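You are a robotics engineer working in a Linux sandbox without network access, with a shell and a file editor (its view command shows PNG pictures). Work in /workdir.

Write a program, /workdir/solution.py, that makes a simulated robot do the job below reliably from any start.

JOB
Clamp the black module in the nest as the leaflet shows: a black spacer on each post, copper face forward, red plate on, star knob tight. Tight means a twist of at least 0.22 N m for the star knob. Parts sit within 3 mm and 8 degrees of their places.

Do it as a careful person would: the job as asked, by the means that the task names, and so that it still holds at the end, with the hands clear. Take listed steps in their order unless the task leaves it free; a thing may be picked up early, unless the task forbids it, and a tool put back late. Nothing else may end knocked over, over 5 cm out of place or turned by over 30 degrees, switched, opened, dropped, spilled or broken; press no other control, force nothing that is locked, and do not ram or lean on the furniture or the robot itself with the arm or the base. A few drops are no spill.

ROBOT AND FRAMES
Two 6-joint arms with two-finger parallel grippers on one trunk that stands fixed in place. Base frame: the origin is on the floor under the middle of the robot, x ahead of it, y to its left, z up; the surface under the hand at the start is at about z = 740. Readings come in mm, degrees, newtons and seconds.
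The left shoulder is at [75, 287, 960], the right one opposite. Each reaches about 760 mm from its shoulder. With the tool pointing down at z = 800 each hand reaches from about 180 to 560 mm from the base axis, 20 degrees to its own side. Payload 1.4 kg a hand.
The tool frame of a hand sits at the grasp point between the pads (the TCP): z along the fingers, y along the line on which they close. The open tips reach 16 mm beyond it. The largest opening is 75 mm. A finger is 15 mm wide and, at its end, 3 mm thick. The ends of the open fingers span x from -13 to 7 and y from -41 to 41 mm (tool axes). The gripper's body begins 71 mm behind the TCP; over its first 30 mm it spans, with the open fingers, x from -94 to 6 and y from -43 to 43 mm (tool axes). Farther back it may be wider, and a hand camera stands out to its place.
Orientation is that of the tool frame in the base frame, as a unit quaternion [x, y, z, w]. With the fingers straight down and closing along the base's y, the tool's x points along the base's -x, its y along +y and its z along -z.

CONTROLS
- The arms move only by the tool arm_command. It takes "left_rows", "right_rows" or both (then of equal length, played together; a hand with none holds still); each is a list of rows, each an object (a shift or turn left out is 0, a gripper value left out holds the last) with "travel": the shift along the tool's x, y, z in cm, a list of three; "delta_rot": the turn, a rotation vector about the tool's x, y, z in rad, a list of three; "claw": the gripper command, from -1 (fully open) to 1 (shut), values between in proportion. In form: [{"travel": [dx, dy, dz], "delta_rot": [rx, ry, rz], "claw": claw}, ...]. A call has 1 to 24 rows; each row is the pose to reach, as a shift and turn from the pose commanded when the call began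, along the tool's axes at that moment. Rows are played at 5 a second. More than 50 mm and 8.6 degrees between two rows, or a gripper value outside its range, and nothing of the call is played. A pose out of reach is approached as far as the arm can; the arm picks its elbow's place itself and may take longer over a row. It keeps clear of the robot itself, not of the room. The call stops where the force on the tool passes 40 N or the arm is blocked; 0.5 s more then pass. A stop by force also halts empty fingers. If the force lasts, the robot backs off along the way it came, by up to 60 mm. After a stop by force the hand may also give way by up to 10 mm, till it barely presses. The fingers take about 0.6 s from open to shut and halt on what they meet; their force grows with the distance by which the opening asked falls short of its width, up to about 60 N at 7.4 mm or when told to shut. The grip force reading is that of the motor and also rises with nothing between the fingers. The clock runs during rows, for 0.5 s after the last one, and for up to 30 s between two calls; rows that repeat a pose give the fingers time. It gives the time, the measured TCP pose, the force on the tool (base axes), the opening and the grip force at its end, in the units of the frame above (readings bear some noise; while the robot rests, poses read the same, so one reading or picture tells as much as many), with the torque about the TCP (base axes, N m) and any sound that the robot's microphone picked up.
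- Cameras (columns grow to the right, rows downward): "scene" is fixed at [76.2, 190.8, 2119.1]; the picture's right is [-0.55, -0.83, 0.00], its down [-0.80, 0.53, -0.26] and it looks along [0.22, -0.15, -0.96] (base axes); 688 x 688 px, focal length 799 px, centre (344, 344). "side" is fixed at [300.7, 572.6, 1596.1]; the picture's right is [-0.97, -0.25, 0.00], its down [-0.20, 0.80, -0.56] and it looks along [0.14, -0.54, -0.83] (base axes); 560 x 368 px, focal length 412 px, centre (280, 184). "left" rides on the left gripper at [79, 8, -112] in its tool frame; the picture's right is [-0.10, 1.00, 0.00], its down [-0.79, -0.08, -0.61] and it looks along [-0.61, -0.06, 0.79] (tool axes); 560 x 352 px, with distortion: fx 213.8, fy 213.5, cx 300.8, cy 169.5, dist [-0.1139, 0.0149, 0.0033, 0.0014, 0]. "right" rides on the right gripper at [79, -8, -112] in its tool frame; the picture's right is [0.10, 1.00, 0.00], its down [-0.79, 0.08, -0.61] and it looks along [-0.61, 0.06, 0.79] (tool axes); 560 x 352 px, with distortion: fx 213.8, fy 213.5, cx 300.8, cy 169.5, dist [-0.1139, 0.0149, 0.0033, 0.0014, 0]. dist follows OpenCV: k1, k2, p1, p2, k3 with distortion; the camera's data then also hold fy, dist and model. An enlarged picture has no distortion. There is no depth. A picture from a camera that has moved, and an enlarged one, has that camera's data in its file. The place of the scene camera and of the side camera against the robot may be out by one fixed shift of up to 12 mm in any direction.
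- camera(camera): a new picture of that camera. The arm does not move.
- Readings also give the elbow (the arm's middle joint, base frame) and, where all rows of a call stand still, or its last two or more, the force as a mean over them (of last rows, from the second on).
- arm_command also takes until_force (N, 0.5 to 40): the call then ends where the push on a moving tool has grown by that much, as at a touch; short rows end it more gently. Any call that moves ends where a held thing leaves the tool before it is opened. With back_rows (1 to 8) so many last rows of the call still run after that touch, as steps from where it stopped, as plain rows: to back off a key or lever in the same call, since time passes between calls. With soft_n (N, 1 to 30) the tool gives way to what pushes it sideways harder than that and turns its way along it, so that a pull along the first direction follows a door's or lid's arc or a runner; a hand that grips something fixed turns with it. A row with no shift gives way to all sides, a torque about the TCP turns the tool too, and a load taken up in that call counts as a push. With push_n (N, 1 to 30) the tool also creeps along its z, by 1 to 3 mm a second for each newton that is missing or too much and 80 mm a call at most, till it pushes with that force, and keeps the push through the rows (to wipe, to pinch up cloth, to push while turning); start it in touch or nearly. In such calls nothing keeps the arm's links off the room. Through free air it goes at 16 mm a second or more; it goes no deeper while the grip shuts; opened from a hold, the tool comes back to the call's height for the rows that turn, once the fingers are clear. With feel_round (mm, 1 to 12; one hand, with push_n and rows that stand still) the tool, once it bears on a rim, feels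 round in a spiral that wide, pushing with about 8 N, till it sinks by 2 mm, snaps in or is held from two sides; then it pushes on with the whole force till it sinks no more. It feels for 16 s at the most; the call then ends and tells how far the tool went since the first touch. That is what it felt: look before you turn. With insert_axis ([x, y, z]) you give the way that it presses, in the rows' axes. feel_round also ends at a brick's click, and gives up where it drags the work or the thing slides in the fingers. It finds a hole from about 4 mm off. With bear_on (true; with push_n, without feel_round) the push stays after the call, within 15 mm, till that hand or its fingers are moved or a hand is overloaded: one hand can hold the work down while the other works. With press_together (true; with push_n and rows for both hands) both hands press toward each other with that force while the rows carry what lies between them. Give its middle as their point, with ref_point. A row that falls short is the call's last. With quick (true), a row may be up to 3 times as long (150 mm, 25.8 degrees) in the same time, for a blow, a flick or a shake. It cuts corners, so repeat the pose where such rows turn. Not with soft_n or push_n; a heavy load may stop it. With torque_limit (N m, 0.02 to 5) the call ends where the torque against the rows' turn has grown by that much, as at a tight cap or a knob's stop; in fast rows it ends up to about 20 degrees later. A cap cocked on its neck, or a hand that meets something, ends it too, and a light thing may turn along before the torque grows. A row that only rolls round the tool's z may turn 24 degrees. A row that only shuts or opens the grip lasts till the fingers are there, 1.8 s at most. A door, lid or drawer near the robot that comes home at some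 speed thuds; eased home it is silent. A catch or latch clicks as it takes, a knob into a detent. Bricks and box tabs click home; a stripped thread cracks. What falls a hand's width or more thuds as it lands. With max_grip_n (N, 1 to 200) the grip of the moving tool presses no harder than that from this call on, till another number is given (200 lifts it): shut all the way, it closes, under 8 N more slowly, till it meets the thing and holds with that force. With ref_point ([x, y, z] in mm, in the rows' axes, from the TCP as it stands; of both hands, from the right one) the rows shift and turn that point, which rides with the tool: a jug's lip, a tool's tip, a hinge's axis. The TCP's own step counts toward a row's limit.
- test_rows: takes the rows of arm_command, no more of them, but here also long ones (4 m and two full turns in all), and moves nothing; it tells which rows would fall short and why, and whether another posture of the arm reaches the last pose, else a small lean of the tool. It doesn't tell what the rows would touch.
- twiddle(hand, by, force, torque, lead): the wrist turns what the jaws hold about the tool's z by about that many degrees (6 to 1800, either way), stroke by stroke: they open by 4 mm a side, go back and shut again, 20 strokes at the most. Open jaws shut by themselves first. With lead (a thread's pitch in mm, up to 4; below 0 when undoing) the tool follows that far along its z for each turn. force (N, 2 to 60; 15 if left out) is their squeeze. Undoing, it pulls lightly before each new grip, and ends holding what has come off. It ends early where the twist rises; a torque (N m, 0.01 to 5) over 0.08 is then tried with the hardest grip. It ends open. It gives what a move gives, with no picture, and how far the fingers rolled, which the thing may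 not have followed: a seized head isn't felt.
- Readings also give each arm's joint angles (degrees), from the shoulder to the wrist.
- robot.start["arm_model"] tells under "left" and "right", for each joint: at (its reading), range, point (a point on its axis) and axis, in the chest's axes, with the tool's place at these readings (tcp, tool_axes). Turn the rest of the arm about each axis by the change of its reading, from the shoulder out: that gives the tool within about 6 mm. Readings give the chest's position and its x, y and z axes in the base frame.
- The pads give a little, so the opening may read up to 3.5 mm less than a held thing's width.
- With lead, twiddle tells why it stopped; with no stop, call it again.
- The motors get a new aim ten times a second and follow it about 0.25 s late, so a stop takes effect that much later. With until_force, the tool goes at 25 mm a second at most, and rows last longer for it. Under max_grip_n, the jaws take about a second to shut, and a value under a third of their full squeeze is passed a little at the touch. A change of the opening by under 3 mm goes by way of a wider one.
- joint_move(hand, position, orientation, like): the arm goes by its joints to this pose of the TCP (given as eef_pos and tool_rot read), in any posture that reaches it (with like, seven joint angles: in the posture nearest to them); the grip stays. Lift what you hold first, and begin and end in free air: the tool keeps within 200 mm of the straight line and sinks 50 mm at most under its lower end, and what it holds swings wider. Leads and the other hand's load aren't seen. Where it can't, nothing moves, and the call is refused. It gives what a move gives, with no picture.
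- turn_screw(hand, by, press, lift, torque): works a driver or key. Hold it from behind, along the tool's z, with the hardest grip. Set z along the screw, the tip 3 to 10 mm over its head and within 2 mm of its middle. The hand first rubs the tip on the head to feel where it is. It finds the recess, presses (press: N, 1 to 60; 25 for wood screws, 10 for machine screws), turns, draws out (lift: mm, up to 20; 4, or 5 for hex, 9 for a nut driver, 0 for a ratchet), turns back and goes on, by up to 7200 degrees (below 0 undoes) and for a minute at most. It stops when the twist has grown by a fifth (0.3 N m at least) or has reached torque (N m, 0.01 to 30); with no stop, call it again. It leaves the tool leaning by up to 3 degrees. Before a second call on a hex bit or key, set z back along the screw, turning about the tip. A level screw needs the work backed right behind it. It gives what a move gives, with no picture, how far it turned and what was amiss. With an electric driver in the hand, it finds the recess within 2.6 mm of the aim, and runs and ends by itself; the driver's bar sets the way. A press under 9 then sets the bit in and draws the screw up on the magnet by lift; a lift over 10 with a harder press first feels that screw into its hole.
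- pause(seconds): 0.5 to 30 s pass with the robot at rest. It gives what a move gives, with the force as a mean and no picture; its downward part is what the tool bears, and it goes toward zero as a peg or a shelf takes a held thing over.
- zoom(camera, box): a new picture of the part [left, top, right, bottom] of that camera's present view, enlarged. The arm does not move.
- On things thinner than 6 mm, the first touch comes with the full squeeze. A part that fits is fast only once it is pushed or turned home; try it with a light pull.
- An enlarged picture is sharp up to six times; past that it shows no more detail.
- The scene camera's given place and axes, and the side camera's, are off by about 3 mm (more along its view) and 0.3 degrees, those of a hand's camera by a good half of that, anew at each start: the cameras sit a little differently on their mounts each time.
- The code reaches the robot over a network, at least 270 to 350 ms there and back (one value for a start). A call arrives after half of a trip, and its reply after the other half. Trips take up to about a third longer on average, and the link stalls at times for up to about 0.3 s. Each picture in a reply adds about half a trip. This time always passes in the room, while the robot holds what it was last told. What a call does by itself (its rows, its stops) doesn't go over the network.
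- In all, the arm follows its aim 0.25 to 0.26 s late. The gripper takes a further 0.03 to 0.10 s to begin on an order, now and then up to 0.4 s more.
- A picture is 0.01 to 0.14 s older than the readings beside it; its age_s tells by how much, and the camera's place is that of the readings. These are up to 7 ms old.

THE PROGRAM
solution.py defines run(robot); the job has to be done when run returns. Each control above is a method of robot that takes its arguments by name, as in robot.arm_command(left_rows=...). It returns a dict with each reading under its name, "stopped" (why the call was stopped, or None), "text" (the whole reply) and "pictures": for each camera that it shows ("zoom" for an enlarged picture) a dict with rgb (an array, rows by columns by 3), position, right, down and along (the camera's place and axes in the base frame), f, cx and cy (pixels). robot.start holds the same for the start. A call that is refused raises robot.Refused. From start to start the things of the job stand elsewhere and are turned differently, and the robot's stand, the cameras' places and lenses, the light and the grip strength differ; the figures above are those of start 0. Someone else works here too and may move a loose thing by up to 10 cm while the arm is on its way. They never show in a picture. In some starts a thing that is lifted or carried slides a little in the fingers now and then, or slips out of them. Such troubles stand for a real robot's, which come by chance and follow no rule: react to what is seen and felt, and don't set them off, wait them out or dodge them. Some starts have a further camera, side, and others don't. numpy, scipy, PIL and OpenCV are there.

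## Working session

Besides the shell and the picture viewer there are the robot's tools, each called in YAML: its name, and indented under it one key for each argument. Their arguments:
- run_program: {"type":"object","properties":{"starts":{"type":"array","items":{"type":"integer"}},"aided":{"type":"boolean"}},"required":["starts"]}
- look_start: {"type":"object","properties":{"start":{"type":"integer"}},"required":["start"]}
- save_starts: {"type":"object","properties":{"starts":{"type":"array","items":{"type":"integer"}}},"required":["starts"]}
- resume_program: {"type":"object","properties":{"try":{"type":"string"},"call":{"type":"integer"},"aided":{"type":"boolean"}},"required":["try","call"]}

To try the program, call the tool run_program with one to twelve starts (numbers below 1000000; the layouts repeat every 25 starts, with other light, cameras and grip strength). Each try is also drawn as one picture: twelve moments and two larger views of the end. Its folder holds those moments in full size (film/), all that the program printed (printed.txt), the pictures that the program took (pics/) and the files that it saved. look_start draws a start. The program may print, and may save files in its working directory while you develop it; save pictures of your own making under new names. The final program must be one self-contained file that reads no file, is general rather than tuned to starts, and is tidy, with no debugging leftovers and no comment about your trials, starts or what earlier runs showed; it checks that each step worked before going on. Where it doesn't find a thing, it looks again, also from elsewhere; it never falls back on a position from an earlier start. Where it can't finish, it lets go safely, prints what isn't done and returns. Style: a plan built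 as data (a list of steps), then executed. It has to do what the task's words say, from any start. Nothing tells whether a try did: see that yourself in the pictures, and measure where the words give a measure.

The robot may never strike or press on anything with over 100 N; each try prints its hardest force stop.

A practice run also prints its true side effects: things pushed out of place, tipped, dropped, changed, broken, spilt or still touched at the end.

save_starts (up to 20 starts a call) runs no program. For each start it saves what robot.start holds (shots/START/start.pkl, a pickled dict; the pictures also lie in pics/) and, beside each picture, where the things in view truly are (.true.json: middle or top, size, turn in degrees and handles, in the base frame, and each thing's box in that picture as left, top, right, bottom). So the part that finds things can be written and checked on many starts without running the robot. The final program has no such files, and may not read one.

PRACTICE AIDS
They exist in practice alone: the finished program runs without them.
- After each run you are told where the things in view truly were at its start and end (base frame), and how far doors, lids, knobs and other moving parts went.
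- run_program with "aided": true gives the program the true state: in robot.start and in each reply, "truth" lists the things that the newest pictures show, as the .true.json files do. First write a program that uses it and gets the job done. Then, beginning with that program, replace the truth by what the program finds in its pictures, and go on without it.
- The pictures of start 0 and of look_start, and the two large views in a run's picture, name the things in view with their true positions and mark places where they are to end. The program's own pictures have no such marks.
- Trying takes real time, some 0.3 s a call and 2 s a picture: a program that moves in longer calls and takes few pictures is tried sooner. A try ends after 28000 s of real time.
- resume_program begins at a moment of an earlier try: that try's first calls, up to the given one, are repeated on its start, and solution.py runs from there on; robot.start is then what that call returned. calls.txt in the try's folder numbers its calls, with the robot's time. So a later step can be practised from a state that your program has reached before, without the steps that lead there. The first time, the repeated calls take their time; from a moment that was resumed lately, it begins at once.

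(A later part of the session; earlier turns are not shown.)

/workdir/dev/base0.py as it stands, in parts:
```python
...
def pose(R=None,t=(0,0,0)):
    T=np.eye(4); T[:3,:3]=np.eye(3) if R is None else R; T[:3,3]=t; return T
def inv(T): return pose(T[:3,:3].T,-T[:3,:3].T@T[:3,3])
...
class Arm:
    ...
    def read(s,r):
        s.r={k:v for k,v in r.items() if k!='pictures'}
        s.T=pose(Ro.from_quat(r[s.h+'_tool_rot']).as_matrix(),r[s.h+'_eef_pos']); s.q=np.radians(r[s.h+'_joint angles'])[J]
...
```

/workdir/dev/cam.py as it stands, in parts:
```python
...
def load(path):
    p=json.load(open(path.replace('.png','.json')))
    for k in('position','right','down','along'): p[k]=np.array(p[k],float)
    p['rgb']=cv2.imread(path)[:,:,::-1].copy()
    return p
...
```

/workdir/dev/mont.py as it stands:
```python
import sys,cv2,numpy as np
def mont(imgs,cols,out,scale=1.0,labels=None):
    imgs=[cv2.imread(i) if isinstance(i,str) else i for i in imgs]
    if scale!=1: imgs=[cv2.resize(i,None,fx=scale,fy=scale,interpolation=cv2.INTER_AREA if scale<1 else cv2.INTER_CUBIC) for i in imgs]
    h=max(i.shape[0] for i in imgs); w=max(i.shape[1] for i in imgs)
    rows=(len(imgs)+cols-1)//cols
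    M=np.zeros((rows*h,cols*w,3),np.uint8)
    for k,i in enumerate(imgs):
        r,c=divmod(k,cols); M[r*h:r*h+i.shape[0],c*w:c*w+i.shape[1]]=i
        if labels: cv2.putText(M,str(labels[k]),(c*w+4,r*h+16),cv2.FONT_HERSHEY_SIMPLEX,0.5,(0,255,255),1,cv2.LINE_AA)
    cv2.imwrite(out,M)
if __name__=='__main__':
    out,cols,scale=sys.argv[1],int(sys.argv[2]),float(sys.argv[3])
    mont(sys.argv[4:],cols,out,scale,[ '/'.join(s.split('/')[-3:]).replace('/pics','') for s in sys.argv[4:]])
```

View /tmp/m.png

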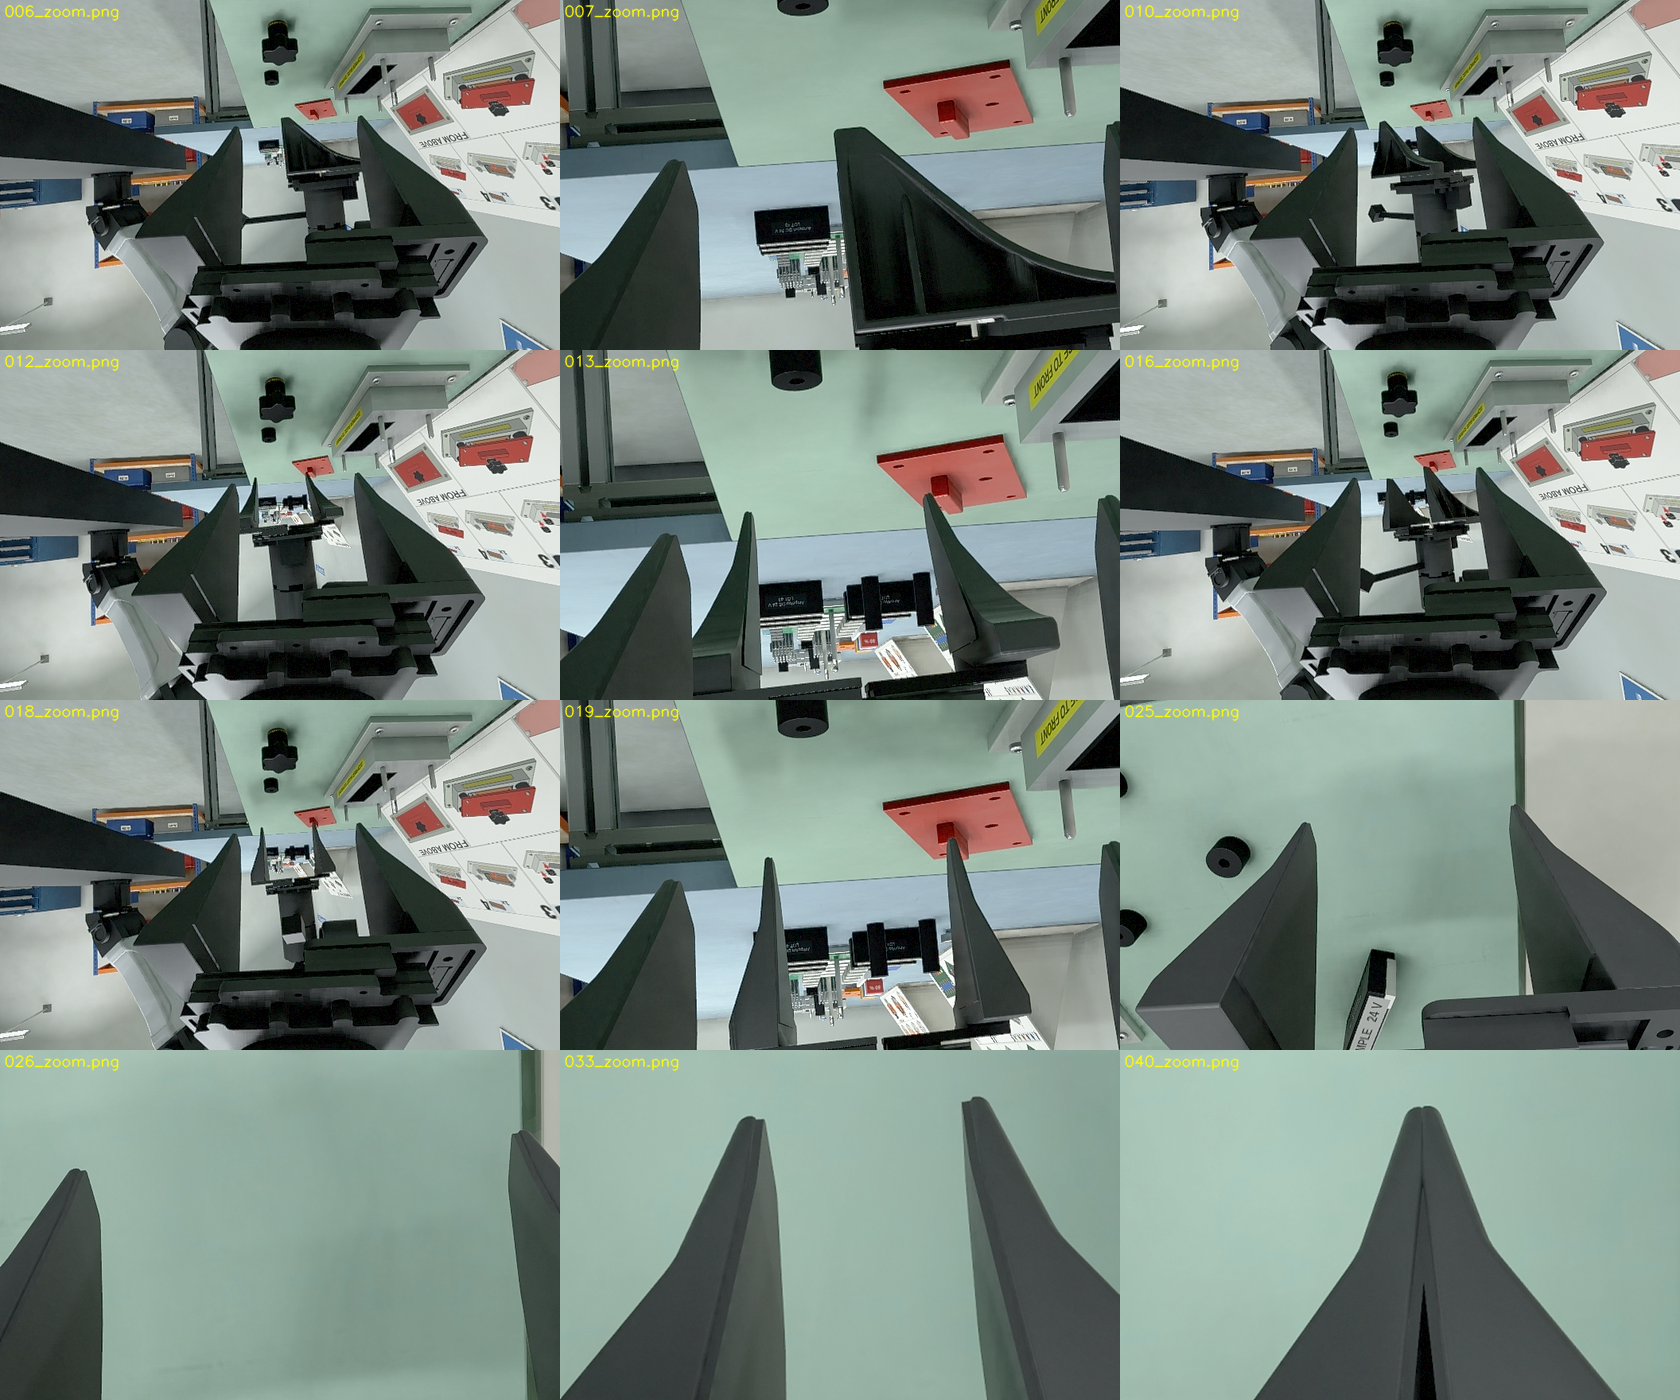

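```bash
cd /workdir; cat > /tmp/a.py <<'E'
import pickle,sys; sys.path.insert(0,'dev')
from base0 import *
D=pickle.load(open('runs/006_start5/log.pkl','rb'))
def Tof(r,h): return pose(Ro.from_quat(r[h+'_tool_rot']).as_matrix(),r[h+'_eef_pos'])
def Cof(p): return pose(np.array([p['right'],p['down'],p['along']]).T,p['position'])
np.set_printoptions(precision=4)
for f,st in(('runs/005_start3/log.pkl',3),):
  S=pickle.load(open(f,'rb'))['shots']
  for h in('left','right'):
    M=np.array([inv(Tof(s['r'],h))@Cof(s['p']) for s in S if s['h']==h]); print(st,h,M.mean(0)[:3].round(4).tolist(),M.std(0).max())
M=np.array([inv(Tof(s['r'],'left'))@Cof(s['p']) for s in D['shots']]).mean(0); print(5,M[:3].round(4).tolist())
np.set_printoptions(precision=1)
def bp(p,uv,ax,val):
    d=M[:3,:3]@np.array([(uv[0]-p['cx'])/p['f'],(uv[1]-p['cy'])/p['f'],1]); return M[:3,3]+d*(val-M[ax,3])/d[ax]
for i in(8,9,11,13,15,17):
    s=D['shots'][i]; p=s['p']; g=s['r']['left_finger_gap']; im=p['rgb'].astype(float).sum(2)/3
    print('gap',g,'f',p['f'],p['cx'],p['cy'],p.get('fy'))
    m=(im<75).astype(np.uint8); n,lab,st,_=cv2.connectedComponentsWithStats(m)
    for k in range(1,n):
        if st[k,4]<5000: continue
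        c=max(cv2.findContours((lab==k).astype(np.uint8),cv2.RETR_EXTERNAL,cv2.CHAIN_APPROX_NONE)[0],key=len); c=cv2.approxPolyDP(c,1.2,True)[:,0]+.5
        c=[u for u in c if u[1]<340]
        o=[]
        for u in c:
            a=bp(p,u,0,7); sg=np.sign(a[1]); b=bp(p,u,1,sg*g/2)
            o.append(f'yz({a[1]-sg*g/2:.1f},{a[2]:.1f})' if abs(a[1])>g/2-.3 or g<20 else f'xz({b[0]:.1f},{b[2]:.1f})')
        print('  ',' '.join(o[:16]))
E
python3 /tmp/a.py
```

```text
3 left [[-0.0982, -0.7869, -0.6092, 78.6501], [0.9952, -0.0781, -0.0595, 7.7817], [-0.0007, -0.6121, 0.7908, -111.8235]] 0.7563369886710101
3 right [[0.0976, -0.7863, -0.6101, 79.188], [0.9952, 0.0772, 0.0596, -7.5207], [0.0003, -0.613, 0.7901, -112.7987]] 0.5178057980803357Traceback (most recent call last):
  File "/tmp/a.py", line 11, in <module>
    M=np.array([inv(Tof(s['r'],'left'))@Cof(s['p']) for s in D['shots']]).mean(0); print(5,M[:3].round(4).tolist())
                    ~~~^^^^^^^^^^^^^^^
  File "/tmp/a.py", line 4, in Tof
    def Tof(r,h): return pose(Ro.from_quat(r[h+'_tool_rot']).as_matrix(),r[h+'_eef_pos'])
                                           ~^^^^^^^^^^^^^^^
KeyError: 'left_tool_rot'
```

```bash
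cd /workdir; sed -i "s/inv(Tof(s\['r'\],'left'))/inv(Tof(s['rl'],'left'))/; s/g=s\['r'\]/g=s['rl']/" /tmp/a.py; python3 /tmp/a.py; python3 - <<'E'
import pickle,sys; sys.path.insert(0,'/workdir/dev')
from base0 import *
def Tof(r,h): return pose(Ro.from_quat(r[h+'_tool_rot']).as_matrix(),r[h+'_eef_pos'])
def Cof(p): return pose(np.array([p['right'],p['down'],p['along']]).T,p['position'])
np.set_printoptions(precision=4)
for s in (0,1,2,3,4,5):
    d=pickle.load(open(f'/workdir/shots/{s}/start.pkl','rb'))
    for h in('left','right'):
        M=inv(Tof(d,h))@Cof(d['pictures'][h]); p=d['pictures'][h]; print(s,h,M[:3,3].round(1),M[:3,2],p['f'],p['cx'],p['cy'],p['dist'],p['rgb'].shape)
E
```

```text
3 left [[-0.0982, -0.7869, -0.6092, 78.6501], [0.9952, -0.0781, -0.0595, 7.7817], [-0.0007, -0.6121, 0.7908, -111.8235]] 0.7563369886710101
3 right [[0.0976, -0.7863, -0.6101, 79.188], [0.9952, 0.0772, 0.0596, -7.5207], [0.0003, -0.613, 0.7901, -112.7987]] 0.5178057980803357
5 [[-0.097, -0.7873, -0.6089, 79.6993], [0.9953, -0.0759, -0.0604, 7.335], [0.0013, -0.6118, 0.7909, -111.618]]
gap 75.0 f 392.7 285.1 165.1 None
   yz(29.0,137.4) yz(3.0,14.2) yz(0.2,11.0) xz(-2.6,8.8) xz(-15.1,-8.5) xz(-52.5,-24.7) xz(-60.2,-20.4) xz(-1905.1,1188.4) xz(1270.2,-882.8) xz(736.6,-527.6) xz(658.9,-469.5) yz(23.9,-53.2) yz(22.4,-46.7) yz(8.3,-13.6) yz(4.4,8.2) yz(33.9,135.6)
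   xz(3.3,18.6) yz(0.1,13.3) yz(-1.0,11.4) yz(-4.7,-11.1) yz(-21.1,-50.3) yz(-22.8,-56.2) yz(-22.5,-62.5) xz(-17.9,8.2) xz(-8.2,18.7)
gap 75.0 f 831.8 287.7 209.9 None
   yz(9.4,45.3) yz(2.8,14.2) yz(0.6,12.5) xz(-2.5,9.1) xz(-12.5,-2.1) xz(-17.4,-9.8) xz(-18.1,-9.3) xz(-18.3,-8.6) xz(-19.6,-10.6) yz(5.8,1.3) yz(4.5,8.5) yz(13.0,44.5)
   xz(3.4,18.9) xz(4.9,16.2) xz(5.4,16.0) yz(0.1,13.7) yz(-0.9,12.5) yz(-5.7,-13.7) xz(-17.7,8.9) xz(-8.5,18.8) xz(-3.0,19.6)
gap 37.8 f 1254.0 291.0 222.7 None
   yz(2.6,13.9) yz(2.2,13.0) yz(1.3,12.9) yz(-0.2,-0.4) xz(-6.0,-9.8) yz(8.0,-9.0) yz(4.1,12.7) yz(3.4,13.7)
   xz(2.2,20.8) yz(-0.6,13.6) yz(-1.2,12.8) yz(-5.5,-11.7) yz(-6.4,-14.5) yz(-8.6,-19.9) xz(-22.6,6.9) xz(-9.8,20.9)
gap 22.7 f 1254.0 291.0 222.7 None
   yz(1.5,12.8) yz(0.6,-4.9) yz(0.4,-18.6) yz(0.1,-26.0) yz(13.1,-23.4) yz(9.2,-14.2) yz(8.8,-12.8) yz(4.4,12.3) yz(3.8,13.6) yz(2.7,13.8) yz(2.3,12.9)
   xz(1.3,22.6) xz(4.8,16.5) yz(0.0,13.7) yz(-0.6,13.8) yz(-1.3,13.0) yz(-6.1,-13.2) xz(-24.4,8.7) xz(-11.7,22.6) xz(-7.4,23.9)
gap 10.9 f 1254.0 291.0 222.7 None
   yz(1.6,12.9) yz(1.4,7.3) yz(1.5,-26.4) yz(17.3,-33.5) yz(10.0,-16.3) yz(8.8,-12.9) yz(4.4,12.2) yz(3.5,13.7) yz(2.7,13.8) yz(2.4,13.0)
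   yz(1.3,12.7) yz(0.4,12.9) yz(0.2,13.6) yz(-0.6,13.7) yz(-1.4,12.7) yz(-6.0,-13.0) yz(-7.3,-16.5) yz(4.1,-25.5) yz(2.9,-3.2)
gap 0.0 f 1254.0 291.0 222.7 None
   yz(8.0,-13.8) yz(7.3,-10.9) yz(3.5,11.0) yz(3.1,12.6) yz(2.4,13.6) yz(1.6,13.8) yz(1.4,13.4) yz(0.6,13.7) yz(-0.1,13.2) yz(-0.4,12.3) yz(-5.0,-13.0) yz(-6.2,-16.4)
0 left [  78.2    8.2 -111.7] [-0.6097 -0.0581  0.7906] 213.8 300.8 169.5 [-0.1139  0.0149  0.0033  0.0014  0.    ] (352, 560, 3)
0 right [  78.8   -8.3 -112.4] [-0.6094  0.0608  0.7905] 213.8 300.8 169.5 [-0.1139  0.0149  0.0033  0.0014  0.    ] (352, 560, 3)
1 left [  78.6    7.5 -111.9] [-0.6107 -0.062   0.7894] 213.8 300.8 169.5 [-0.1139  0.0149  0.0033  0.0014  0.    ] (352, 560, 3)
1 right [  79.6   -7.8 -112.5] [-0.6096  0.0589  0.7905] 213.8 300.8 169.5 [-0.1139  0.0149  0.0033  0.0014  0.    ] (352, 560, 3)
2 left [  79.4    7.  -111.7] [-0.6086 -0.0608  0.7912] 213.8 300.8 169.5 [-0.1139  0.0149  0.0033  0.0014  0.    ] (352, 560, 3)
2 right [  78.7   -7.2 -112.6] [-0.6091  0.0581  0.791 ] 213.8 300.8 169.5 [-0.1139  0.0149  0.0033  0.0014  0.    ] (352, 560, 3)
3 left [  78.4    7.4 -111.8] [-0.6106 -0.059   0.7896] 213.8 300.8 169.5 [-0.1139  0.0149  0.0033  0.0014  0.    ] (352, 560, 3)
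3 right [  79.3   -8.1 -112.6] [-0.6112  0.0609  0.7892] 213.8 300.8 169.5 [-0.1139  0.0149  0.0033  0.0014  0.    ] (352, 560, 3)
4 left [  79.3    7.4 -111.9] [-0.6097 -0.0607  0.7903] 213.8 300.8 169.5 [-0.1139  0.0149  0.0033  0.0014  0.    ] (352, 560, 3)
4 right [  79.2   -7.2 -112.6] [-0.6097  0.0596  0.7905] 213.8 300.8 169.5 [-0.1139  0.0149  0.0033  0.0014  0.    ] (352, 560, 3)
5 left [  79.5    7.7 -112.1] [-0.6083 -0.0583  0.7916] 213.8 300.8 169.5 [-0.1139  0.0149  0.0033  0.0014  0.    ] (352, 560, 3)
5 right [  78.2   -7.8 -112.9] [-0.6089  0.061   0.7909] 213.8 300.8 169.5 [-0.1139  0.0149  0.0033  0.0014  0.    ] (352, 560, 3)
```

```bash
cd /workdir; mkdir -p src; cat > src/10_geometry.py <<'E'
import itertools

import cv2
import numpy as np
from scipy.ndimage import maximum_filter
from scipy.spatial import ConvexHull
from scipy.spatial.transform import Rotation

DEG = np.pi / 180
TABLE_Z = 740.0


class Trouble(Exception):
    """A step did not work; the text says what was seen or felt."""


# ---------------------------------------------------------------- poses (4 x 4, mm)

def rot(vector):
    return cv2.Rodrigues(np.asarray(vector, float))[0]


def rotvec(R):
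    return Rotation.from_matrix(R).as_rotvec()


def pose(R=np.eye(3), t=(0, 0, 0)):
    T = np.eye(4)
    T[:3, :3], T[:3, 3] = R, t
    return T


def shift(x=0.0, y=0.0, z=0.0):
    return pose(t=(x, y, z))


def upright(x, y, z, yaw):
    return pose(rot([0, 0, yaw]), (x, y, z))


def inv(T):
    return pose(T[:3, :3].T, -T[:3, :3].T @ T[:3, 3])


def apply(T, points):
    return np.asarray(points, float) @ T[:3, :3].T + T[:3, 3]


def nudge(six):
    """The pose with this shift and rotation vector."""
    return pose(rot(six[3:]), six[:3])


def between(A, B):
    """Shift and rotation vector from pose A to pose B, in A's axes."""
    D = inv(A) @ B
    return np.r_[D[:3, 3], rotvec(D[:3, :3])]


def yaw_of(T):
    return np.arctan2(T[1, 0] - T[0, 1], T[0, 0] + T[1, 1])


def tilt_of(T):
    return np.arccos(np.clip(T[2, 2], -1, 1))


def wrap(angle, period=2 * np.pi):
    return (angle + period / 2) % period - period / 2


def norm(v):
    return float(np.linalg.norm(v))


def spread(mm, degrees):
    """Standard deviations of a pose; each argument is one number or three."""
    return np.r_[np.broadcast_to(mm, 3), np.broadcast_to(degrees, 3) * DEG].astype(float)

E
cat > src/20_shapes.py <<'E'

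# ---------------------------------------------------------------- shapes

GREEN, GREY, BLACK, YELLOW, RED, WHITE, COPPER, UNKNOWN = range(8)
TYPICAL_RGB = np.array([[100, 140, 110], [120, 124, 120], [10, 10, 10], [140, 140, 20],
                        [160, 35, 25], [190, 192, 188], [130, 75, 35], [0, 0, 0]], float)


class Solid:
    """A convex piece of one colour, perhaps with round holes (x, y, radius) along z."""

    def __init__(self, points, colour, holes=(), traced=True):
        points = np.asarray(points, float)
        hull = ConvexHull(points)
        self.planes = np.unique(hull.equations.round(6), axis=0)
        self.colour, self.holes, self.points = colour, holes, points[hull.vertices]
        self.middle = (points.min(0) + points.max(0)) / 2
        self.radius = np.linalg.norm(points - self.middle, axis=1).max()
        edges = [points[np.delete(hull.simplices[i], k)]
                 for i, near in enumerate(hull.neighbors) for k, j in enumerate(near)
                 if i < j and hull.equations[i, :3] @ hull.equations[j, :3] < 0.9999]
        for x, y, radius in holes:
            for z in (points[:, 2].min(), points[:, 2].max()):
                rim = np.array([(u, v, z) for u, v in circle(x, y, radius, 16)])
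                edges += list(np.stack([rim, np.roll(rim, 1, 0)], 1))
        self.edges = np.array(edges if traced else np.zeros((0, 2, 3)))

    def depth(self, eye, rays):
        """How far along each ray from the eye the solid begins (inf where it is missed)."""
        out = np.full(len(rays), np.inf)
        to = self.middle - eye
        near = np.flatnonzero(to @ to - (rays @ to) ** 2 / (rays ** 2).sum(1) < self.radius ** 2)
        slope = rays[near] @ self.planes[:, :3].T
        slope[np.abs(slope) < 1e-12] = 1e-12
        cut = -(self.planes[:, :3] @ eye + self.planes[:, 3]) / slope
        enter = np.where(slope < 0, cut, -1e9).max(1)
        leave = np.where(slope > 0, cut, 1e9).min(1)
        hit = (enter < leave) & (enter > 0)
        for x, y, radius in self.holes:
            off = [np.linalg.norm(eye[:2] + rays[near, :2] * t[:, None] - (x, y), axis=1)
                   for t in (enter, leave)]
            hit &= np.maximum(*off) > radius
        out[near[hit]] = enter[hit]
        return out


def circle(x, y, radius, count=24):
    angles = np.arange(count) * 2 * np.pi / count
    radius = radius * (1 + (np.pi / count) ** 2 / 3)
    return np.c_[x + radius * np.cos(angles), y + radius * np.sin(angles)]


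def prism(outline, z0, z1, colour, **more):
    return Solid([(x, y, z) for x, y in outline for z in (z0, z1)], colour, **more)


def box(xs, ys, zs, colour, **more):
    return Solid(list(itertools.product(xs, ys, zs)), colour, **more)

E
cat > src/30_vision.py <<'E'

# ---------------------------------------------------------------- fitting shapes to pictures

class View:
    """An undistorted picture and the pose of its camera."""

    def __init__(self, picture, T=None):
        self.rgb = np.asarray(picture["rgb"], np.float32)
        self.f, self.centre = float(picture["f"]), np.array([picture["cx"], picture["cy"]], float)
        self.size = np.array(self.rgb.shape[1::-1])
        axes = np.array([picture["right"], picture["down"], picture["along"]], float).T
        self.given = pose(Rotation.from_matrix(axes).as_matrix(), picture["position"])
        self.T = self.given if T is None else T

    def project(self, points):
        local = apply(inv(self.T), points)
        return self.centre + self.f * local[..., :2] / np.maximum(local[..., 2:], 1e-3)

    def rays(self, pixels):
        flat = (np.asarray(pixels, float) - self.centre) / self.f
        return np.concatenate([flat, np.ones_like(flat[..., :1])], -1) @ self.T[:3, :3].T

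    def inside(self, pixels, margin=0):
        return ((pixels > margin) & (pixels < self.size - margin)).all(-1)

    def sample(self, pixels, image=None):
        grid = (np.asarray(pixels) - 0.5).astype(np.float32)
        flat = grid.reshape(-1, grid.shape[-2], 2)
        out = cv2.remap(self.rgb if image is None else image, flat[..., 0], flat[..., 1],
                        cv2.INTER_LINEAR, borderMode=cv2.BORDER_REPLICATE)
        return out.reshape(grid.shape[:-1] + out.shape[2:])

    def cast(self, pixels, scene):
        """Colour, depth and solid that each pixel should show; a scene lists (solids, pose)."""
        rays, eye = self.rays(pixels), self.T[:3, 3]
        colour, depth = np.full(len(rays), GREEN), np.full(len(rays), np.inf)
        owner = np.full(len(rays), -1)
        count = 0
        for solids, T in scene:
            local_eye, local_rays = apply(inv(T), eye), rays @ T[:3, :3]
            for solid in solids:
                d = solid.depth(local_eye, local_rays)
                nearer = d < depth
                colour[nearer], depth[nearer], owner[nearer] = solid.colour, d[nearer], count
                count += 1
        return colour, depth, owner


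def chroma(rgb):
    return rgb / (rgb.sum(-1, keepdims=True) + 30)- rgb.mean(-1, keepdims=True) / (rgb.sum(-1, keepdims=True) + 30)


def edge_keys(colour_a, colour_b):
    """Weights on (log brightness, chroma) that make the step from colour a to b about +1."""
    step = chroma(TYPICAL_RGB[colour_b]) - chroma(TYPICAL_RGB[colour_a])
    keys = np.c_[np.zeros(len(step)), step / np.maximum((step ** 2).sum(1, keepdims=True), 1e-9)]
    dark = (colour_a == BLACK) | (colour_b == BLACK)
    keys[dark] = 0
    keys[dark, 0] = np.where(colour_a[dark] == BLACK, 1, -1)
    return keys


def features(rgb):
    return np.concatenate([np.log(rgb.max(-1, keepdims=True) + 25), chroma(rgb)], -1)


class Outline:
    """Points on the edges of a body where a view should show a change of colour."""

    def __init__(self, view, solids, T, others, spacing=5.0, margin=4.0):
        ends = np.concatenate([s.edges for s in solids])
        owner = np.concatenate([[i] * len(s.edges) for i, s in enumerate(solids)])
        ahead = (apply(inv(view.T) @ T, ends)[..., 2] > 20).all(1)
        ends, owner = ends[ahead], owner[ahead]
        drawn = view.project(apply(T, ends))
        length = np.linalg.norm(drawn[:, 1] - drawn[:, 0], axis=1)
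        total = np.r_[0, np.cumsum(np.minimum(length, 800))]
        marks = np.arange(spacing / 2, total[-1], spacing)
        edge = np.searchsorted(total, marks) - 1
        part = ((marks - total[edge]) / np.diff(total)[edge])[:, None]
        points = ends[edge, 0] * (1 - part) + ends[edge, 1] * part
        along = (drawn[edge, 1] - drawn[edge, 0]) / length[edge, None]
        pixels = view.project(apply(T, points))
        keep = view.inside(pixels, margin)
        points, along, pixels, owner = points[keep], along[keep], pixels[keep], owner[edge][keep]
        normals = along[:, ::-1] * (1, -1)
        probes = pixels[:, None] + normals[:, None] * np.array([-margin, -0.3, 0.3, margin])[:, None]
        colour, depth, seen = (a.reshape(-1, 4) for a in view.cast(probes.reshape(-1, 2), [(solids, T)] + list(others)))
        own_depth = apply(inv(view.T) @ T, points)[:, 2]
        keep = ((seen[:, 1] == owner) != (seen[:, 2] == owner)) & (depth[:, 1:3].min(1) > own_depth - 4)
        keep &= (colour[:, 0] == colour[:, 1]) & (colour[:, 2] == colour[:, 3]) & (colour[:, 1] != colour[:, 2])
        keep &= (colour != UNKNOWN).all(1) & ~np.isin(colour, (GREY, WHITE)).all(1)
        self.view, self.points, self.normals = view, points[keep], normals[keep]
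        self.colours = colour[keep, 1:3]
        self.keys = edge_keys(*self.colours.T)
        self.owner = owner[keep]

    def measure(self, T, reach):
        """How far (px) the picture's edge lies from each point, and its strength."""
        steps = np.arange(-reach - 4, reach + 5)
        pixels = self.view.project(apply(T, self.points))
        line = pixels[:, None] + self.normals[:, None] * steps[:, None]
        along = self.normals[:, None, ::-1] * (1.5, -1.5)
        rgb = sum(self.view.sample(line + k * along) for k in (-1, 0, 1)) / 3
        level = np.einsum("nkc,nc->nk", features(rgb), self.keys)
        rise = (level[:, 4:] + level[:, 3:-1] - level[:, 1:-3] - level[:, :-4])[:, 2:-2] / 2
        peak = rise >= maximum_filter(rise, (1, 3))
        merit = np.minimum(rise, 0.6) * peak * (1 - 0.4 * np.abs(steps[4:-4]) / reach)
        best, rows = merit.argmax(1), np.arange(len(rgb))
        window = rgb[rows[:, None], best[:, None] + np.arange(1, 8)]
        change = np.diff(window, axis=1)
        slope = np.maximum(np.einsum("nkc,nc->nk", change, change[:, 1:-1].sum(1)), 0) ** 2 + 1e-9
        offset = steps[4:-4][best] + slope @ (np.arange(6) - 2.5) / slope.sum(1)
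        return offset, (rise * peak)[rows, best]

    def slopes(self, T):
        """Pixels that each point moves across its edge for a nudge of the body."""
        M = inv(self.view.T) @ T
        local = apply(M, self.points)
        across = np.c_[self.normals, -(self.normals * local[:, :2]).sum(1) / local[:, 2]]
        across = (across * self.view.f / local[:, 2:]) @ M[:3, :3]
        return np.c_[across, np.cross(self.points, across)]


class Fit:
    """A body's pose, refined from a guess with given spread until its edges match the views."""

    def __init__(self, views, solids, guess, sigma, others=(), start=None, reaches=(12, 6, 3, 3)):
        self.T = guess if start is None else start
        self.share, self.count, self.sigma = 0.0, 0, sigma
        for reach in reaches:
            self.outlines = [o for o in (Outline(v, solids, self.T, others) for v in views) if len(o.points)]
            if not self.outlines:
                self.share, self.count = 0.0, 0
                return
            offset, strength = map(np.concatenate, zip(*(o.measure(self.T, reach) for o in self.outlines)))
            J = np.concatenate([o.slopes(self.T) for o in self.outlines])
            trust = np.clip((strength - 0.15) / 0.3, 0, 1)
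            step, prior = np.zeros(6), between(guess, self.T)
            for scale in np.geomspace(reach, max(0.6, reach / 6), 8):
                weight = trust / (1 + ((offset - J @ step) / scale) ** 2) ** 2 / (2.5 * scale) ** 2
                H = (J.T * weight) @ J + np.diag(sigma ** -2.0)
                step = np.linalg.solve(H, (J.T * weight) @ offset - prior / sigma ** 2)
            self.T = self.T @ nudge(step)
        self.miss = offset - J @ step
        self.good = (np.abs(self.miss) < 1.5) & (strength > 0.25)
        self.count, self.share = int(self.good.sum()), float(self.good.mean())
        self.sigma = np.sqrt(np.diag(np.linalg.inv(H)))


def sweep(view, solids, guesses, others=(), reach=40):
    """Of the guessed poses, each slid across the picture by up to reach px, the best match."""
    cell = max(1, int(np.ceil(reach / 24)))
    level = cv2.GaussianBlur(features(view.rgb), (0, 0), 0.8 * cell + 0.5)
    gain = 2.5 * (0.8 * cell + 0.8)
    du, dv = np.gradient(level * gain, axis=(1, 0))
    steps = np.arange(-reach, reach + 1, cell)
    slides = np.stack(np.meshgrid(steps, steps), -1).reshape(-1, 2)
    best = (-1.0, guesses[0])
    for T in guesses:
        outline = Outline(view, solids, T, others, spacing=4.0 * cell + 2, margin=2.0)
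        if len(outline.points) < 8:
            continue
        pixels = view.project(apply(T, outline.points))[:, None] + slides
        rise = (np.einsum("nkc,nc->nk", view.sample(pixels, du), outline.keys * outline.normals[:, :1])
                + np.einsum("nkc,nc->nk", view.sample(pixels, dv), outline.keys * outline.normals[:, 1:]))
        score = (np.clip(rise, -0.2, 0.6) * view.inside(pixels)).mean(0) / 0.6
        if score.max() > best[0]:
            middle = apply(T, outline.points.mean(0))
            depth = apply(inv(view.T), middle)[2]
            move = view.T[:3, :2] @ slides[score.argmax()] * depth / view.f
            best = (float(score.max()), shift(*move) @ T)
    return best[1], best[0]

E
cat > dev/lib.py <<'E'
import glob,os,sys,pickle,json,time
_src=''.join(open(f).read() for f in sorted(glob.glob('/workdir/src/*.py')))
exec(compile(_src,'/workdir/build.py','exec'))
open('/workdir/build.py','w').write(_src)
sys.path.insert(0,'/workdir/dev')
from mont import mont
np.set_printoptions(suppress=True,precision=2,linewidth=170)
def load(path):
    p=json.load(open(path.replace('.png','.json')))
    p['rgb']=cv2.imread(path)[:,:,::-1].copy()
    return p
def draw(view,fits=(),k=2,gamma=.7,wire=()):
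    im=cv2.resize((255*(view.rgb[:,:,::-1]/255)**gamma).astype(np.uint8),None,fx=k,fy=k,interpolation=cv2.INTER_CUBIC)
    for solids,T in wire:
        for s in solids:
            for e in s.edges:
                if (apply(inv(view.T)@T,e)[:,2]<10).any(): continue
                a,b=np.clip((view.project(apply(T,e))*k-.5)*16,-1e6,1e6).astype(int)
                cv2.line(im,tuple(map(int,a)),tuple(map(int,b)),(255,255,0),1,cv2.LINE_AA,4)
    for f in fits:
        i=0
        for o in f.outlines:
            n=len(o.points)
            if o.view is view:
                for p,g in zip(view.project(apply(f.T,o.points)),f.good[i:i+n]):
                    cv2.circle(im,tuple(int(x) for x in (p*k-.5)*16),20,(0,255,0) if g else (255,0,255),-1,cv2.LINE_AA,4)
            i+=n
    return im
def Tread(r,h): return pose(Rotation.from_quat(r[h+'_tool_rot']).as_matrix(),r[h+'_eef_pos'])
E
cat > /tmp/a.py <<'E'
import sys; sys.path.insert(0,'/workdir/dev')
from lib import *
def nest(g):
    H=g['H']
    S=[box((-g['bx'],g['bx']),(-g['by0'],g['by1']),(0,g['bh']),GREY),
       box((-g['kx'],g['kx']),(-g['ky0'],g['ky1']),(0,H),GREY),
       box((-g['px'],g['px']),(g['py0'],g['py1']),(H-1,H+.02),BLACK),
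       box((-g['lx'],g['lx']),(-g['ky0']-.1,-g['ky0']+1),(g['lz0'],g['lz1']),YELLOW)]
    S+=[prism(circle(x,y,3,12),H,H+27,GREY) for x in(-65,65) for y in(-29,29)]+[prism(circle(0,18,4,12),H,H+35,GREY)]
    return S
g=dict(H=32,bx=100,by0=55,by1=55,bh=6,kx=78,ky0=43,ky1=43,px=51,py0=-33,py1=-2,lx=55,lz0=13,lz1=25)
def fing(gap):
    return [Solid([(x,s*(gap/2+y),z) for x,y,z in [(8,-1,17),(8,4,17),(-4,-1,17),(-4,4,17),(8,-1,-71),(8,30,-71),(-94,-1,-71),(-94,30,-71),(-94,-1,-55),(-94,30,-55)]],UNKNOWN) for s in(-1,1)]
LEAF=[box((-260,260),(80,400),(0,1),UNKNOWN)]
if __name__=='__main__':
  D=pickle.load(open('/workdir/runs/005_start3/log.pkl','rb')); ims=[]; out=[]
  N=upright(457,-62,740,-np.pi/2); S=nest(g)
  for s in D['shots']:
    v=View(s['p']); T=Tread(s['r'],s['h']); t=time.time()
    oth=[(fing(75),T)]
    G=[N@upright(0,0,0,a*DEG) for a in(-4,0,4)]
    T1,sc=sweep(v,S,G,oth,reach=70)
    f=Fit([v],S,T1,spread(20,6),oth,reaches=(16,10,6,3,3))
    print(s['h'],round(sc,2),f.count,round(f.share,2),between(N,f.T)/[1,1,1,DEG,DEG,DEG],f.sigma/[1,1,1,DEG,DEG,DEG],round(time.time()-t,2))
    ims.append(draw(v,[f],k=1,wire=[(S[4:],f.T)])); out.append(f.T)
  pickle.dump(out,open('/tmp/fits.pkl','wb'))
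  mont([ims[i] for i in(0,1,3,5,6,13,15,17,19)],3,'/tmp/m.png')
E
python3 /tmp/a.py
```

```text
right 0.65 249 0.7 [15.   -4.92 -3.54 -0.93 -0.3  -0.16] [0.13 0.26 0.37 0.28 0.19 0.14] 0.75
right 0.59 179 0.44 [13.32 -4.55 -5.3  -0.97  0.11 -0.4 ] [0.17 0.44 0.35 0.56 0.23 0.16] 0.74
right 0.69 245 0.91 [13.   -9.06 -1.28 -1.8  -0.76  0.28] [0.38 0.17 0.45 0.32 0.3  0.14] 0.65
right 0.78 210 0.84 [ 14.27 -10.81  -6.82  -1.96  -0.1    0.03] [0.16 0.1  0.47 0.27 0.52 0.12] 0.47
right 0.66 259 0.88 [ 11.69 -11.77  -3.58  -1.95   0.19  -0.14] [0.24 0.09 0.32 0.23 0.28 0.11] 0.89
right 0.83 241 0.64 [16.23 -4.43 -5.2  -0.67 -0.43 -0.13] [0.21 0.24 0.37 0.27 0.3  0.15] 0.62
right 0.67 263 0.72 [16.73 -8.26 -1.48 -1.15 -0.11 -0.53] [0.12 0.15 0.45 0.29 0.2  0.1 ] 0.5
right 0.64 269 0.67 [20.35 -7.57 -3.32 -0.91  0.07 -0.02] [0.09 0.19 0.3  0.24 0.19 0.11] 0.48
right 0.67 254 0.71 [15.67 -4.8  -3.99 -0.95 -0.2  -0.17] [0.13 0.25 0.37 0.27 0.2  0.13] 0.4
right 0.64 119 0.43 [13.7  -2.66 -7.24  1.45 -0.82 -0.29] [0.41 0.58 0.92 0.84 0.45 0.29] 0.36
right 0.74 138 0.65 [13.45 -8.51 -5.8   1.47 -0.74 -0.28] [0.58 0.45 0.88 0.71 0.55 0.27] 0.36
right 0.6 204 0.69 [ 12.11 -10.1   -5.24  -0.74  -0.59   0.42] [0.18 0.26 0.57 0.47 0.3  0.16] 0.44
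right 0.64 250 0.71 [16.16 -4.02 -4.   -0.87 -0.35 -0.3 ] [0.13 0.26 0.38 0.28 0.19 0.13] 0.59
left 0.62 217 0.74 [18.69 -3.88  8.32  2.83 -1.25  0.77] [0.17 0.17 0.36 0.32 0.26 0.12] 0.44
left 0.55 207 0.58 [20.07 -2.13  8.83  2.95 -2.    0.38] [0.19 0.22 0.33 0.25 0.23 0.13] 0.6
left 0.64 251 0.66 [17.01 -1.21  5.96  3.11 -1.53  1.  ] [0.15 0.22 0.38 0.28 0.23 0.11] 0.71
left 0.54 261 0.64 [17.74 -3.2   9.03  2.74 -0.59  1.39] [0.18 0.16 0.37 0.27 0.22 0.12] 0.69
left 0.51 301 0.65 [20.5  -4.93  6.12  3.06 -1.2   1.03] [0.1  0.17 0.26 0.2  0.13 0.09] 0.8
left 0.76 288 0.95 [18.99 -2.37  7.02  1.42 -2.38  0.95] [0.2  0.11 0.34 0.28 0.27 0.13] 0.53
left 0.71 218 0.92 [20.44 -4.19  6.95  1.51 -2.33  0.59] [0.14 0.09 0.44 0.31 0.52 0.09] 0.55
left 0.63 219 0.8 [17.98 -2.53  9.18  0.12 -0.63  0.77] [0.13 0.1  0.3  0.33 0.3  0.12] 0.74
left 0.61 216 0.74 [19.05 -4.12  8.49  2.85 -1.34  0.71] [0.17 0.17 0.34 0.31 0.26 0.12] 0.62
left 0.56 145 0.6 [20.5  -1.29  9.48  1.55 -1.74 -0.03] [0.83 1.07 0.94 0.61 0.42 0.3 ] 0.59
left 0.7 167 0.84 [17.52 -3.94  7.92  2.67 -0.97  0.85] [0.35 0.35 0.68 0.52 0.46 0.22] 0.62
left 0.69 222 0.72 [20.68 -2.32  7.93  3.07 -1.11  0.91] [0.21 0.32 0.59 0.4  0.32 0.15] 0.66
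left 0.64 221 0.73 [16.95 -2.48  8.42  2.71 -1.4   0.95] [0.14 0.17 0.34 0.29 0.25 0.12] 0.66
```

View /tmp/m.png

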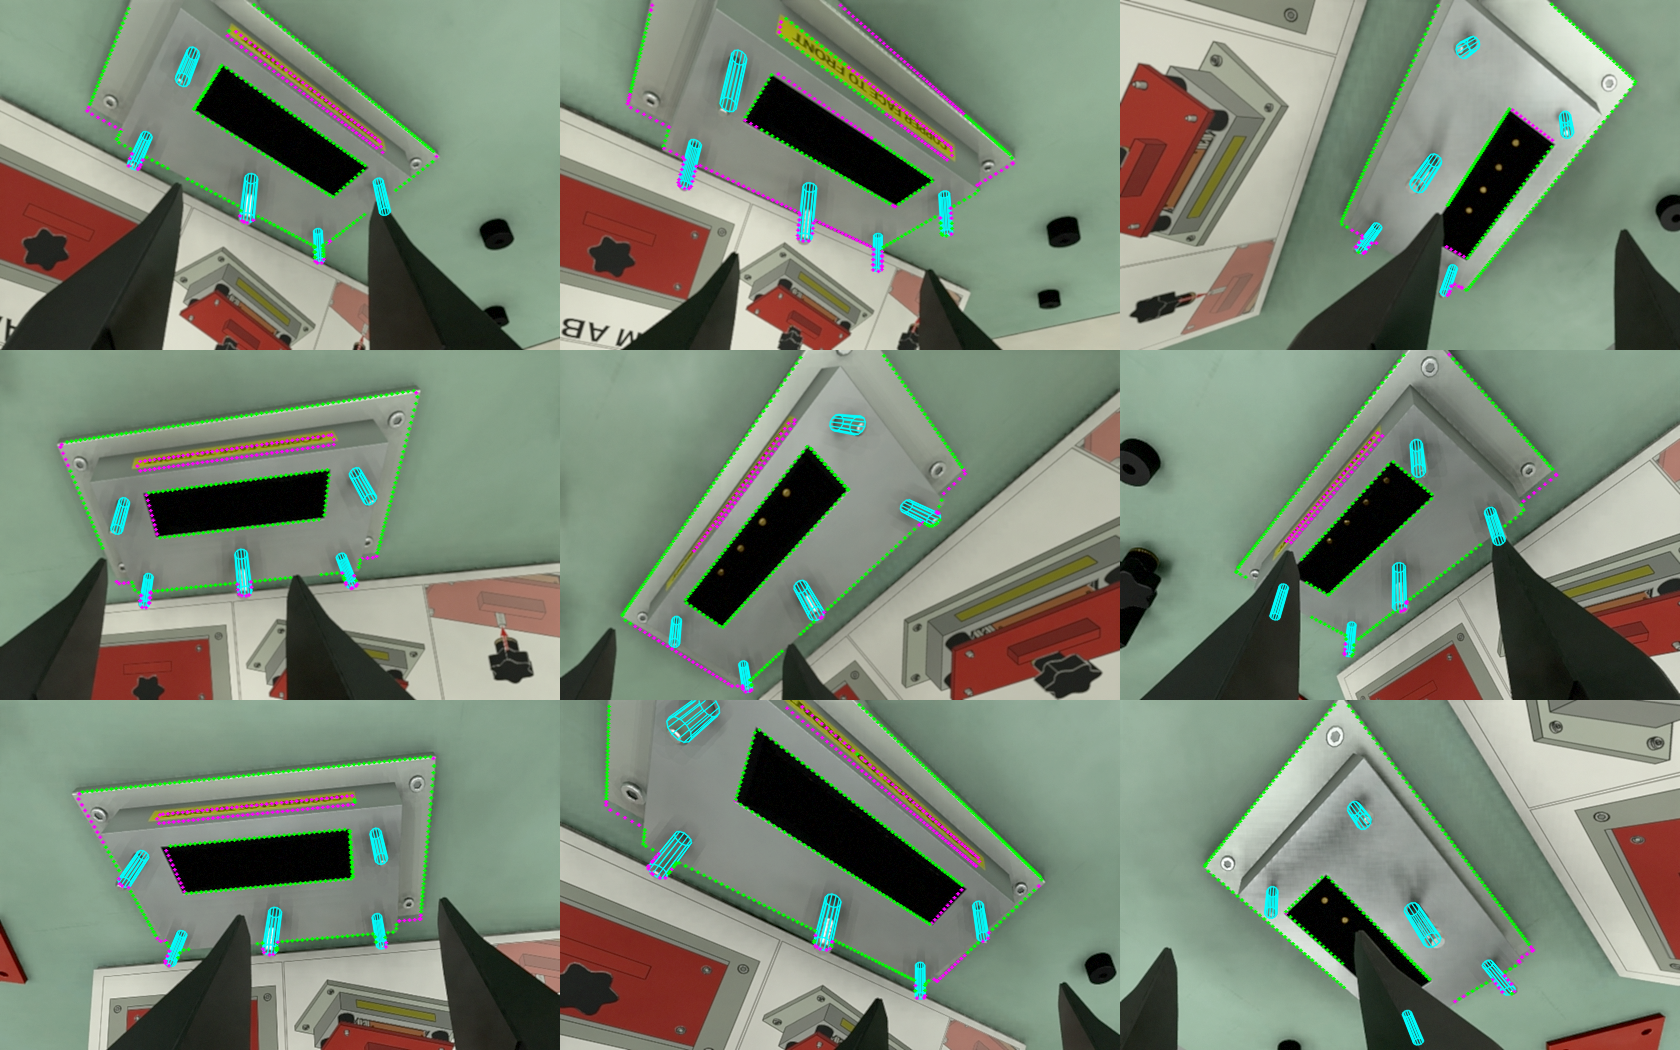

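```bash
cd /workdir; cat > dev/ba.py <<'E'
from lib import *
def bundle(make,g,free,items,iters=4,reach=5,verbose=True):
    """items: dicts with views, T, others, sigma, guess"""
    g=dict(g)
    for it in range(iters):
        S=make(g); bb=lambda S:np.array([[s.points.min(0),s.points.max(0)] for s in S])
        B0=bb(S); dB=[(bb(make({**g,k:g[k]+.1}))-B0)/.1 for k in free]
        Hs=np.eye(len(free))*.05; bs=np.zeros(len(free)); sh=[]; rms=[]
        for I in items:
            f=Fit(I['views'],S,I['guess'],I['sigma'],I['others'],start=I['T'],reaches=(reach,3)); I['T']=f.T; I['fit']=f
            if f.count<20: continue
            Js=[];Gs=[];off=[];st=[]
            for o in f.outlines:
                J=o.slopes(f.T); lo,hi=B0[o.owner,0],B0[o.owner,1]; fr=(o.points-lo)/(hi-lo)
                Gs.append(np.stack([((d[o.owner,0]*(1-fr)+d[o.owner,1]*fr)*J[:,:3]).sum(1) for d in dB],1)); Js.append(J)
                a,b=o.measure(f.T,reach); off.append(a); st.append(b)
            J,G,off,st=map(np.concatenate,(Js,Gs,off,st))
            sc=max(.8,3*.6**it)
            w=np.clip((st-.15)/.3,0,1)/(1+(off/sc)**2)**2
            A=np.c_[J,G]; H=(A.T*w)@A; b=(A.T*w)@off; H[:6,:6]+=np.diag(I['sigma']**-2.); b[:6]-=between(I['guess'],f.T)/I['sigma']**2
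            K=np.linalg.solve(H[:6,:6],H[:6,6:]); Hs+=H[6:,6:]-H[6:,:6]@K; bs+=b[6:]-K.T@b[:6]; sh.append(f.share); rms.append(np.median(np.abs(f.miss)))
        d=np.linalg.solve(Hs,bs)
        for k,x in zip(free,d): g[k]+=x
        if verbose and (it==iters-1 or it==0): print(round(np.mean(sh),3),round(np.mean(rms),3),{k:(round(float(g[k]),2),round(float(s),2)) for k,s in zip(free,np.sqrt(np.diag(np.linalg.inv(Hs))))})
    return g
E
cat > /tmp/b.py <<'E'
import sys; sys.path.insert(0,'/workdir/dev'); sys.path.insert(0,'/tmp')
from ba import *
from a import nest,g,fing
D=pickle.load(open('/workdir/runs/005_start3/log.pkl','rb')); F=pickle.load(open('/tmp/fits.pkl','rb'))
items=[dict(views=[View(s['p'])],T=T,guess=T,sigma=spread(20,6),others=[(fing(75),Tread(s['r'],s['h']))]) for s,T in zip(D['shots'],F)]
def mk(g): return nest({**g,'by1':g['by0']})
g=bundle(mk,g,['H','by0','bh','kx','ky0','ky1','px','py0','py1','lx','lz0','lz1'],items,iters=7)
pickle.dump([I['T'] for I in items],open('/tmp/fits2.pkl','wb'))
S=mk(g)
v=View(load('/workdir/runs/002_start5/pics/008_zoom.png')); N=upright(543,-65,740,-np.pi/2)
f=Fit([v],S,N,spread(20,.3)); print(between(N,f.T),f.share)
mont([draw(v,[f],k=1,wire=[(S[4:],f.T)])]+[draw(items[i]['views'][0],[items[i]['fit']],k=1) for i in(1,)],2,'/tmp/m.png')
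E
python3 /tmp/b.py
```

```text
0.715 0.485 {'H': (29.08, 0.23), 'by0': (54.83, 0.04), 'bh': (1.24, 0.3), 'kx': (78.21, 0.08), 'ky0': (44.56, 0.09), 'ky1': (43.95, 0.08), 'px': (50.8, 0.04), 'py0': (-33.45, 0.05), 'py1': (-2.61, 0.05), 'lx': (55.09, 0.16), 'lz0': (9.68, 0.32), 'lz1': (21.58, 0.31)}
0.941 0.124 {'H': (28.59, 0.08), 'by0': (54.99, 0.03), 'bh': (0.0, 0.05), 'kx': (78.12, 0.06), 'ky0': (44.59, 0.06), 'ky1': (44.06, 0.07), 'px': (50.69, 0.04), 'py0': (-33.6, 0.05), 'py1': (-2.77, 0.05), 'lx': (55.02, 0.1), 'lz0': (9.19, 0.14), 'lz1': (21.18, 0.14)}
[-0.66  2.21  1.55 -0.    0.01  0.  ] 0.992090395480226
```

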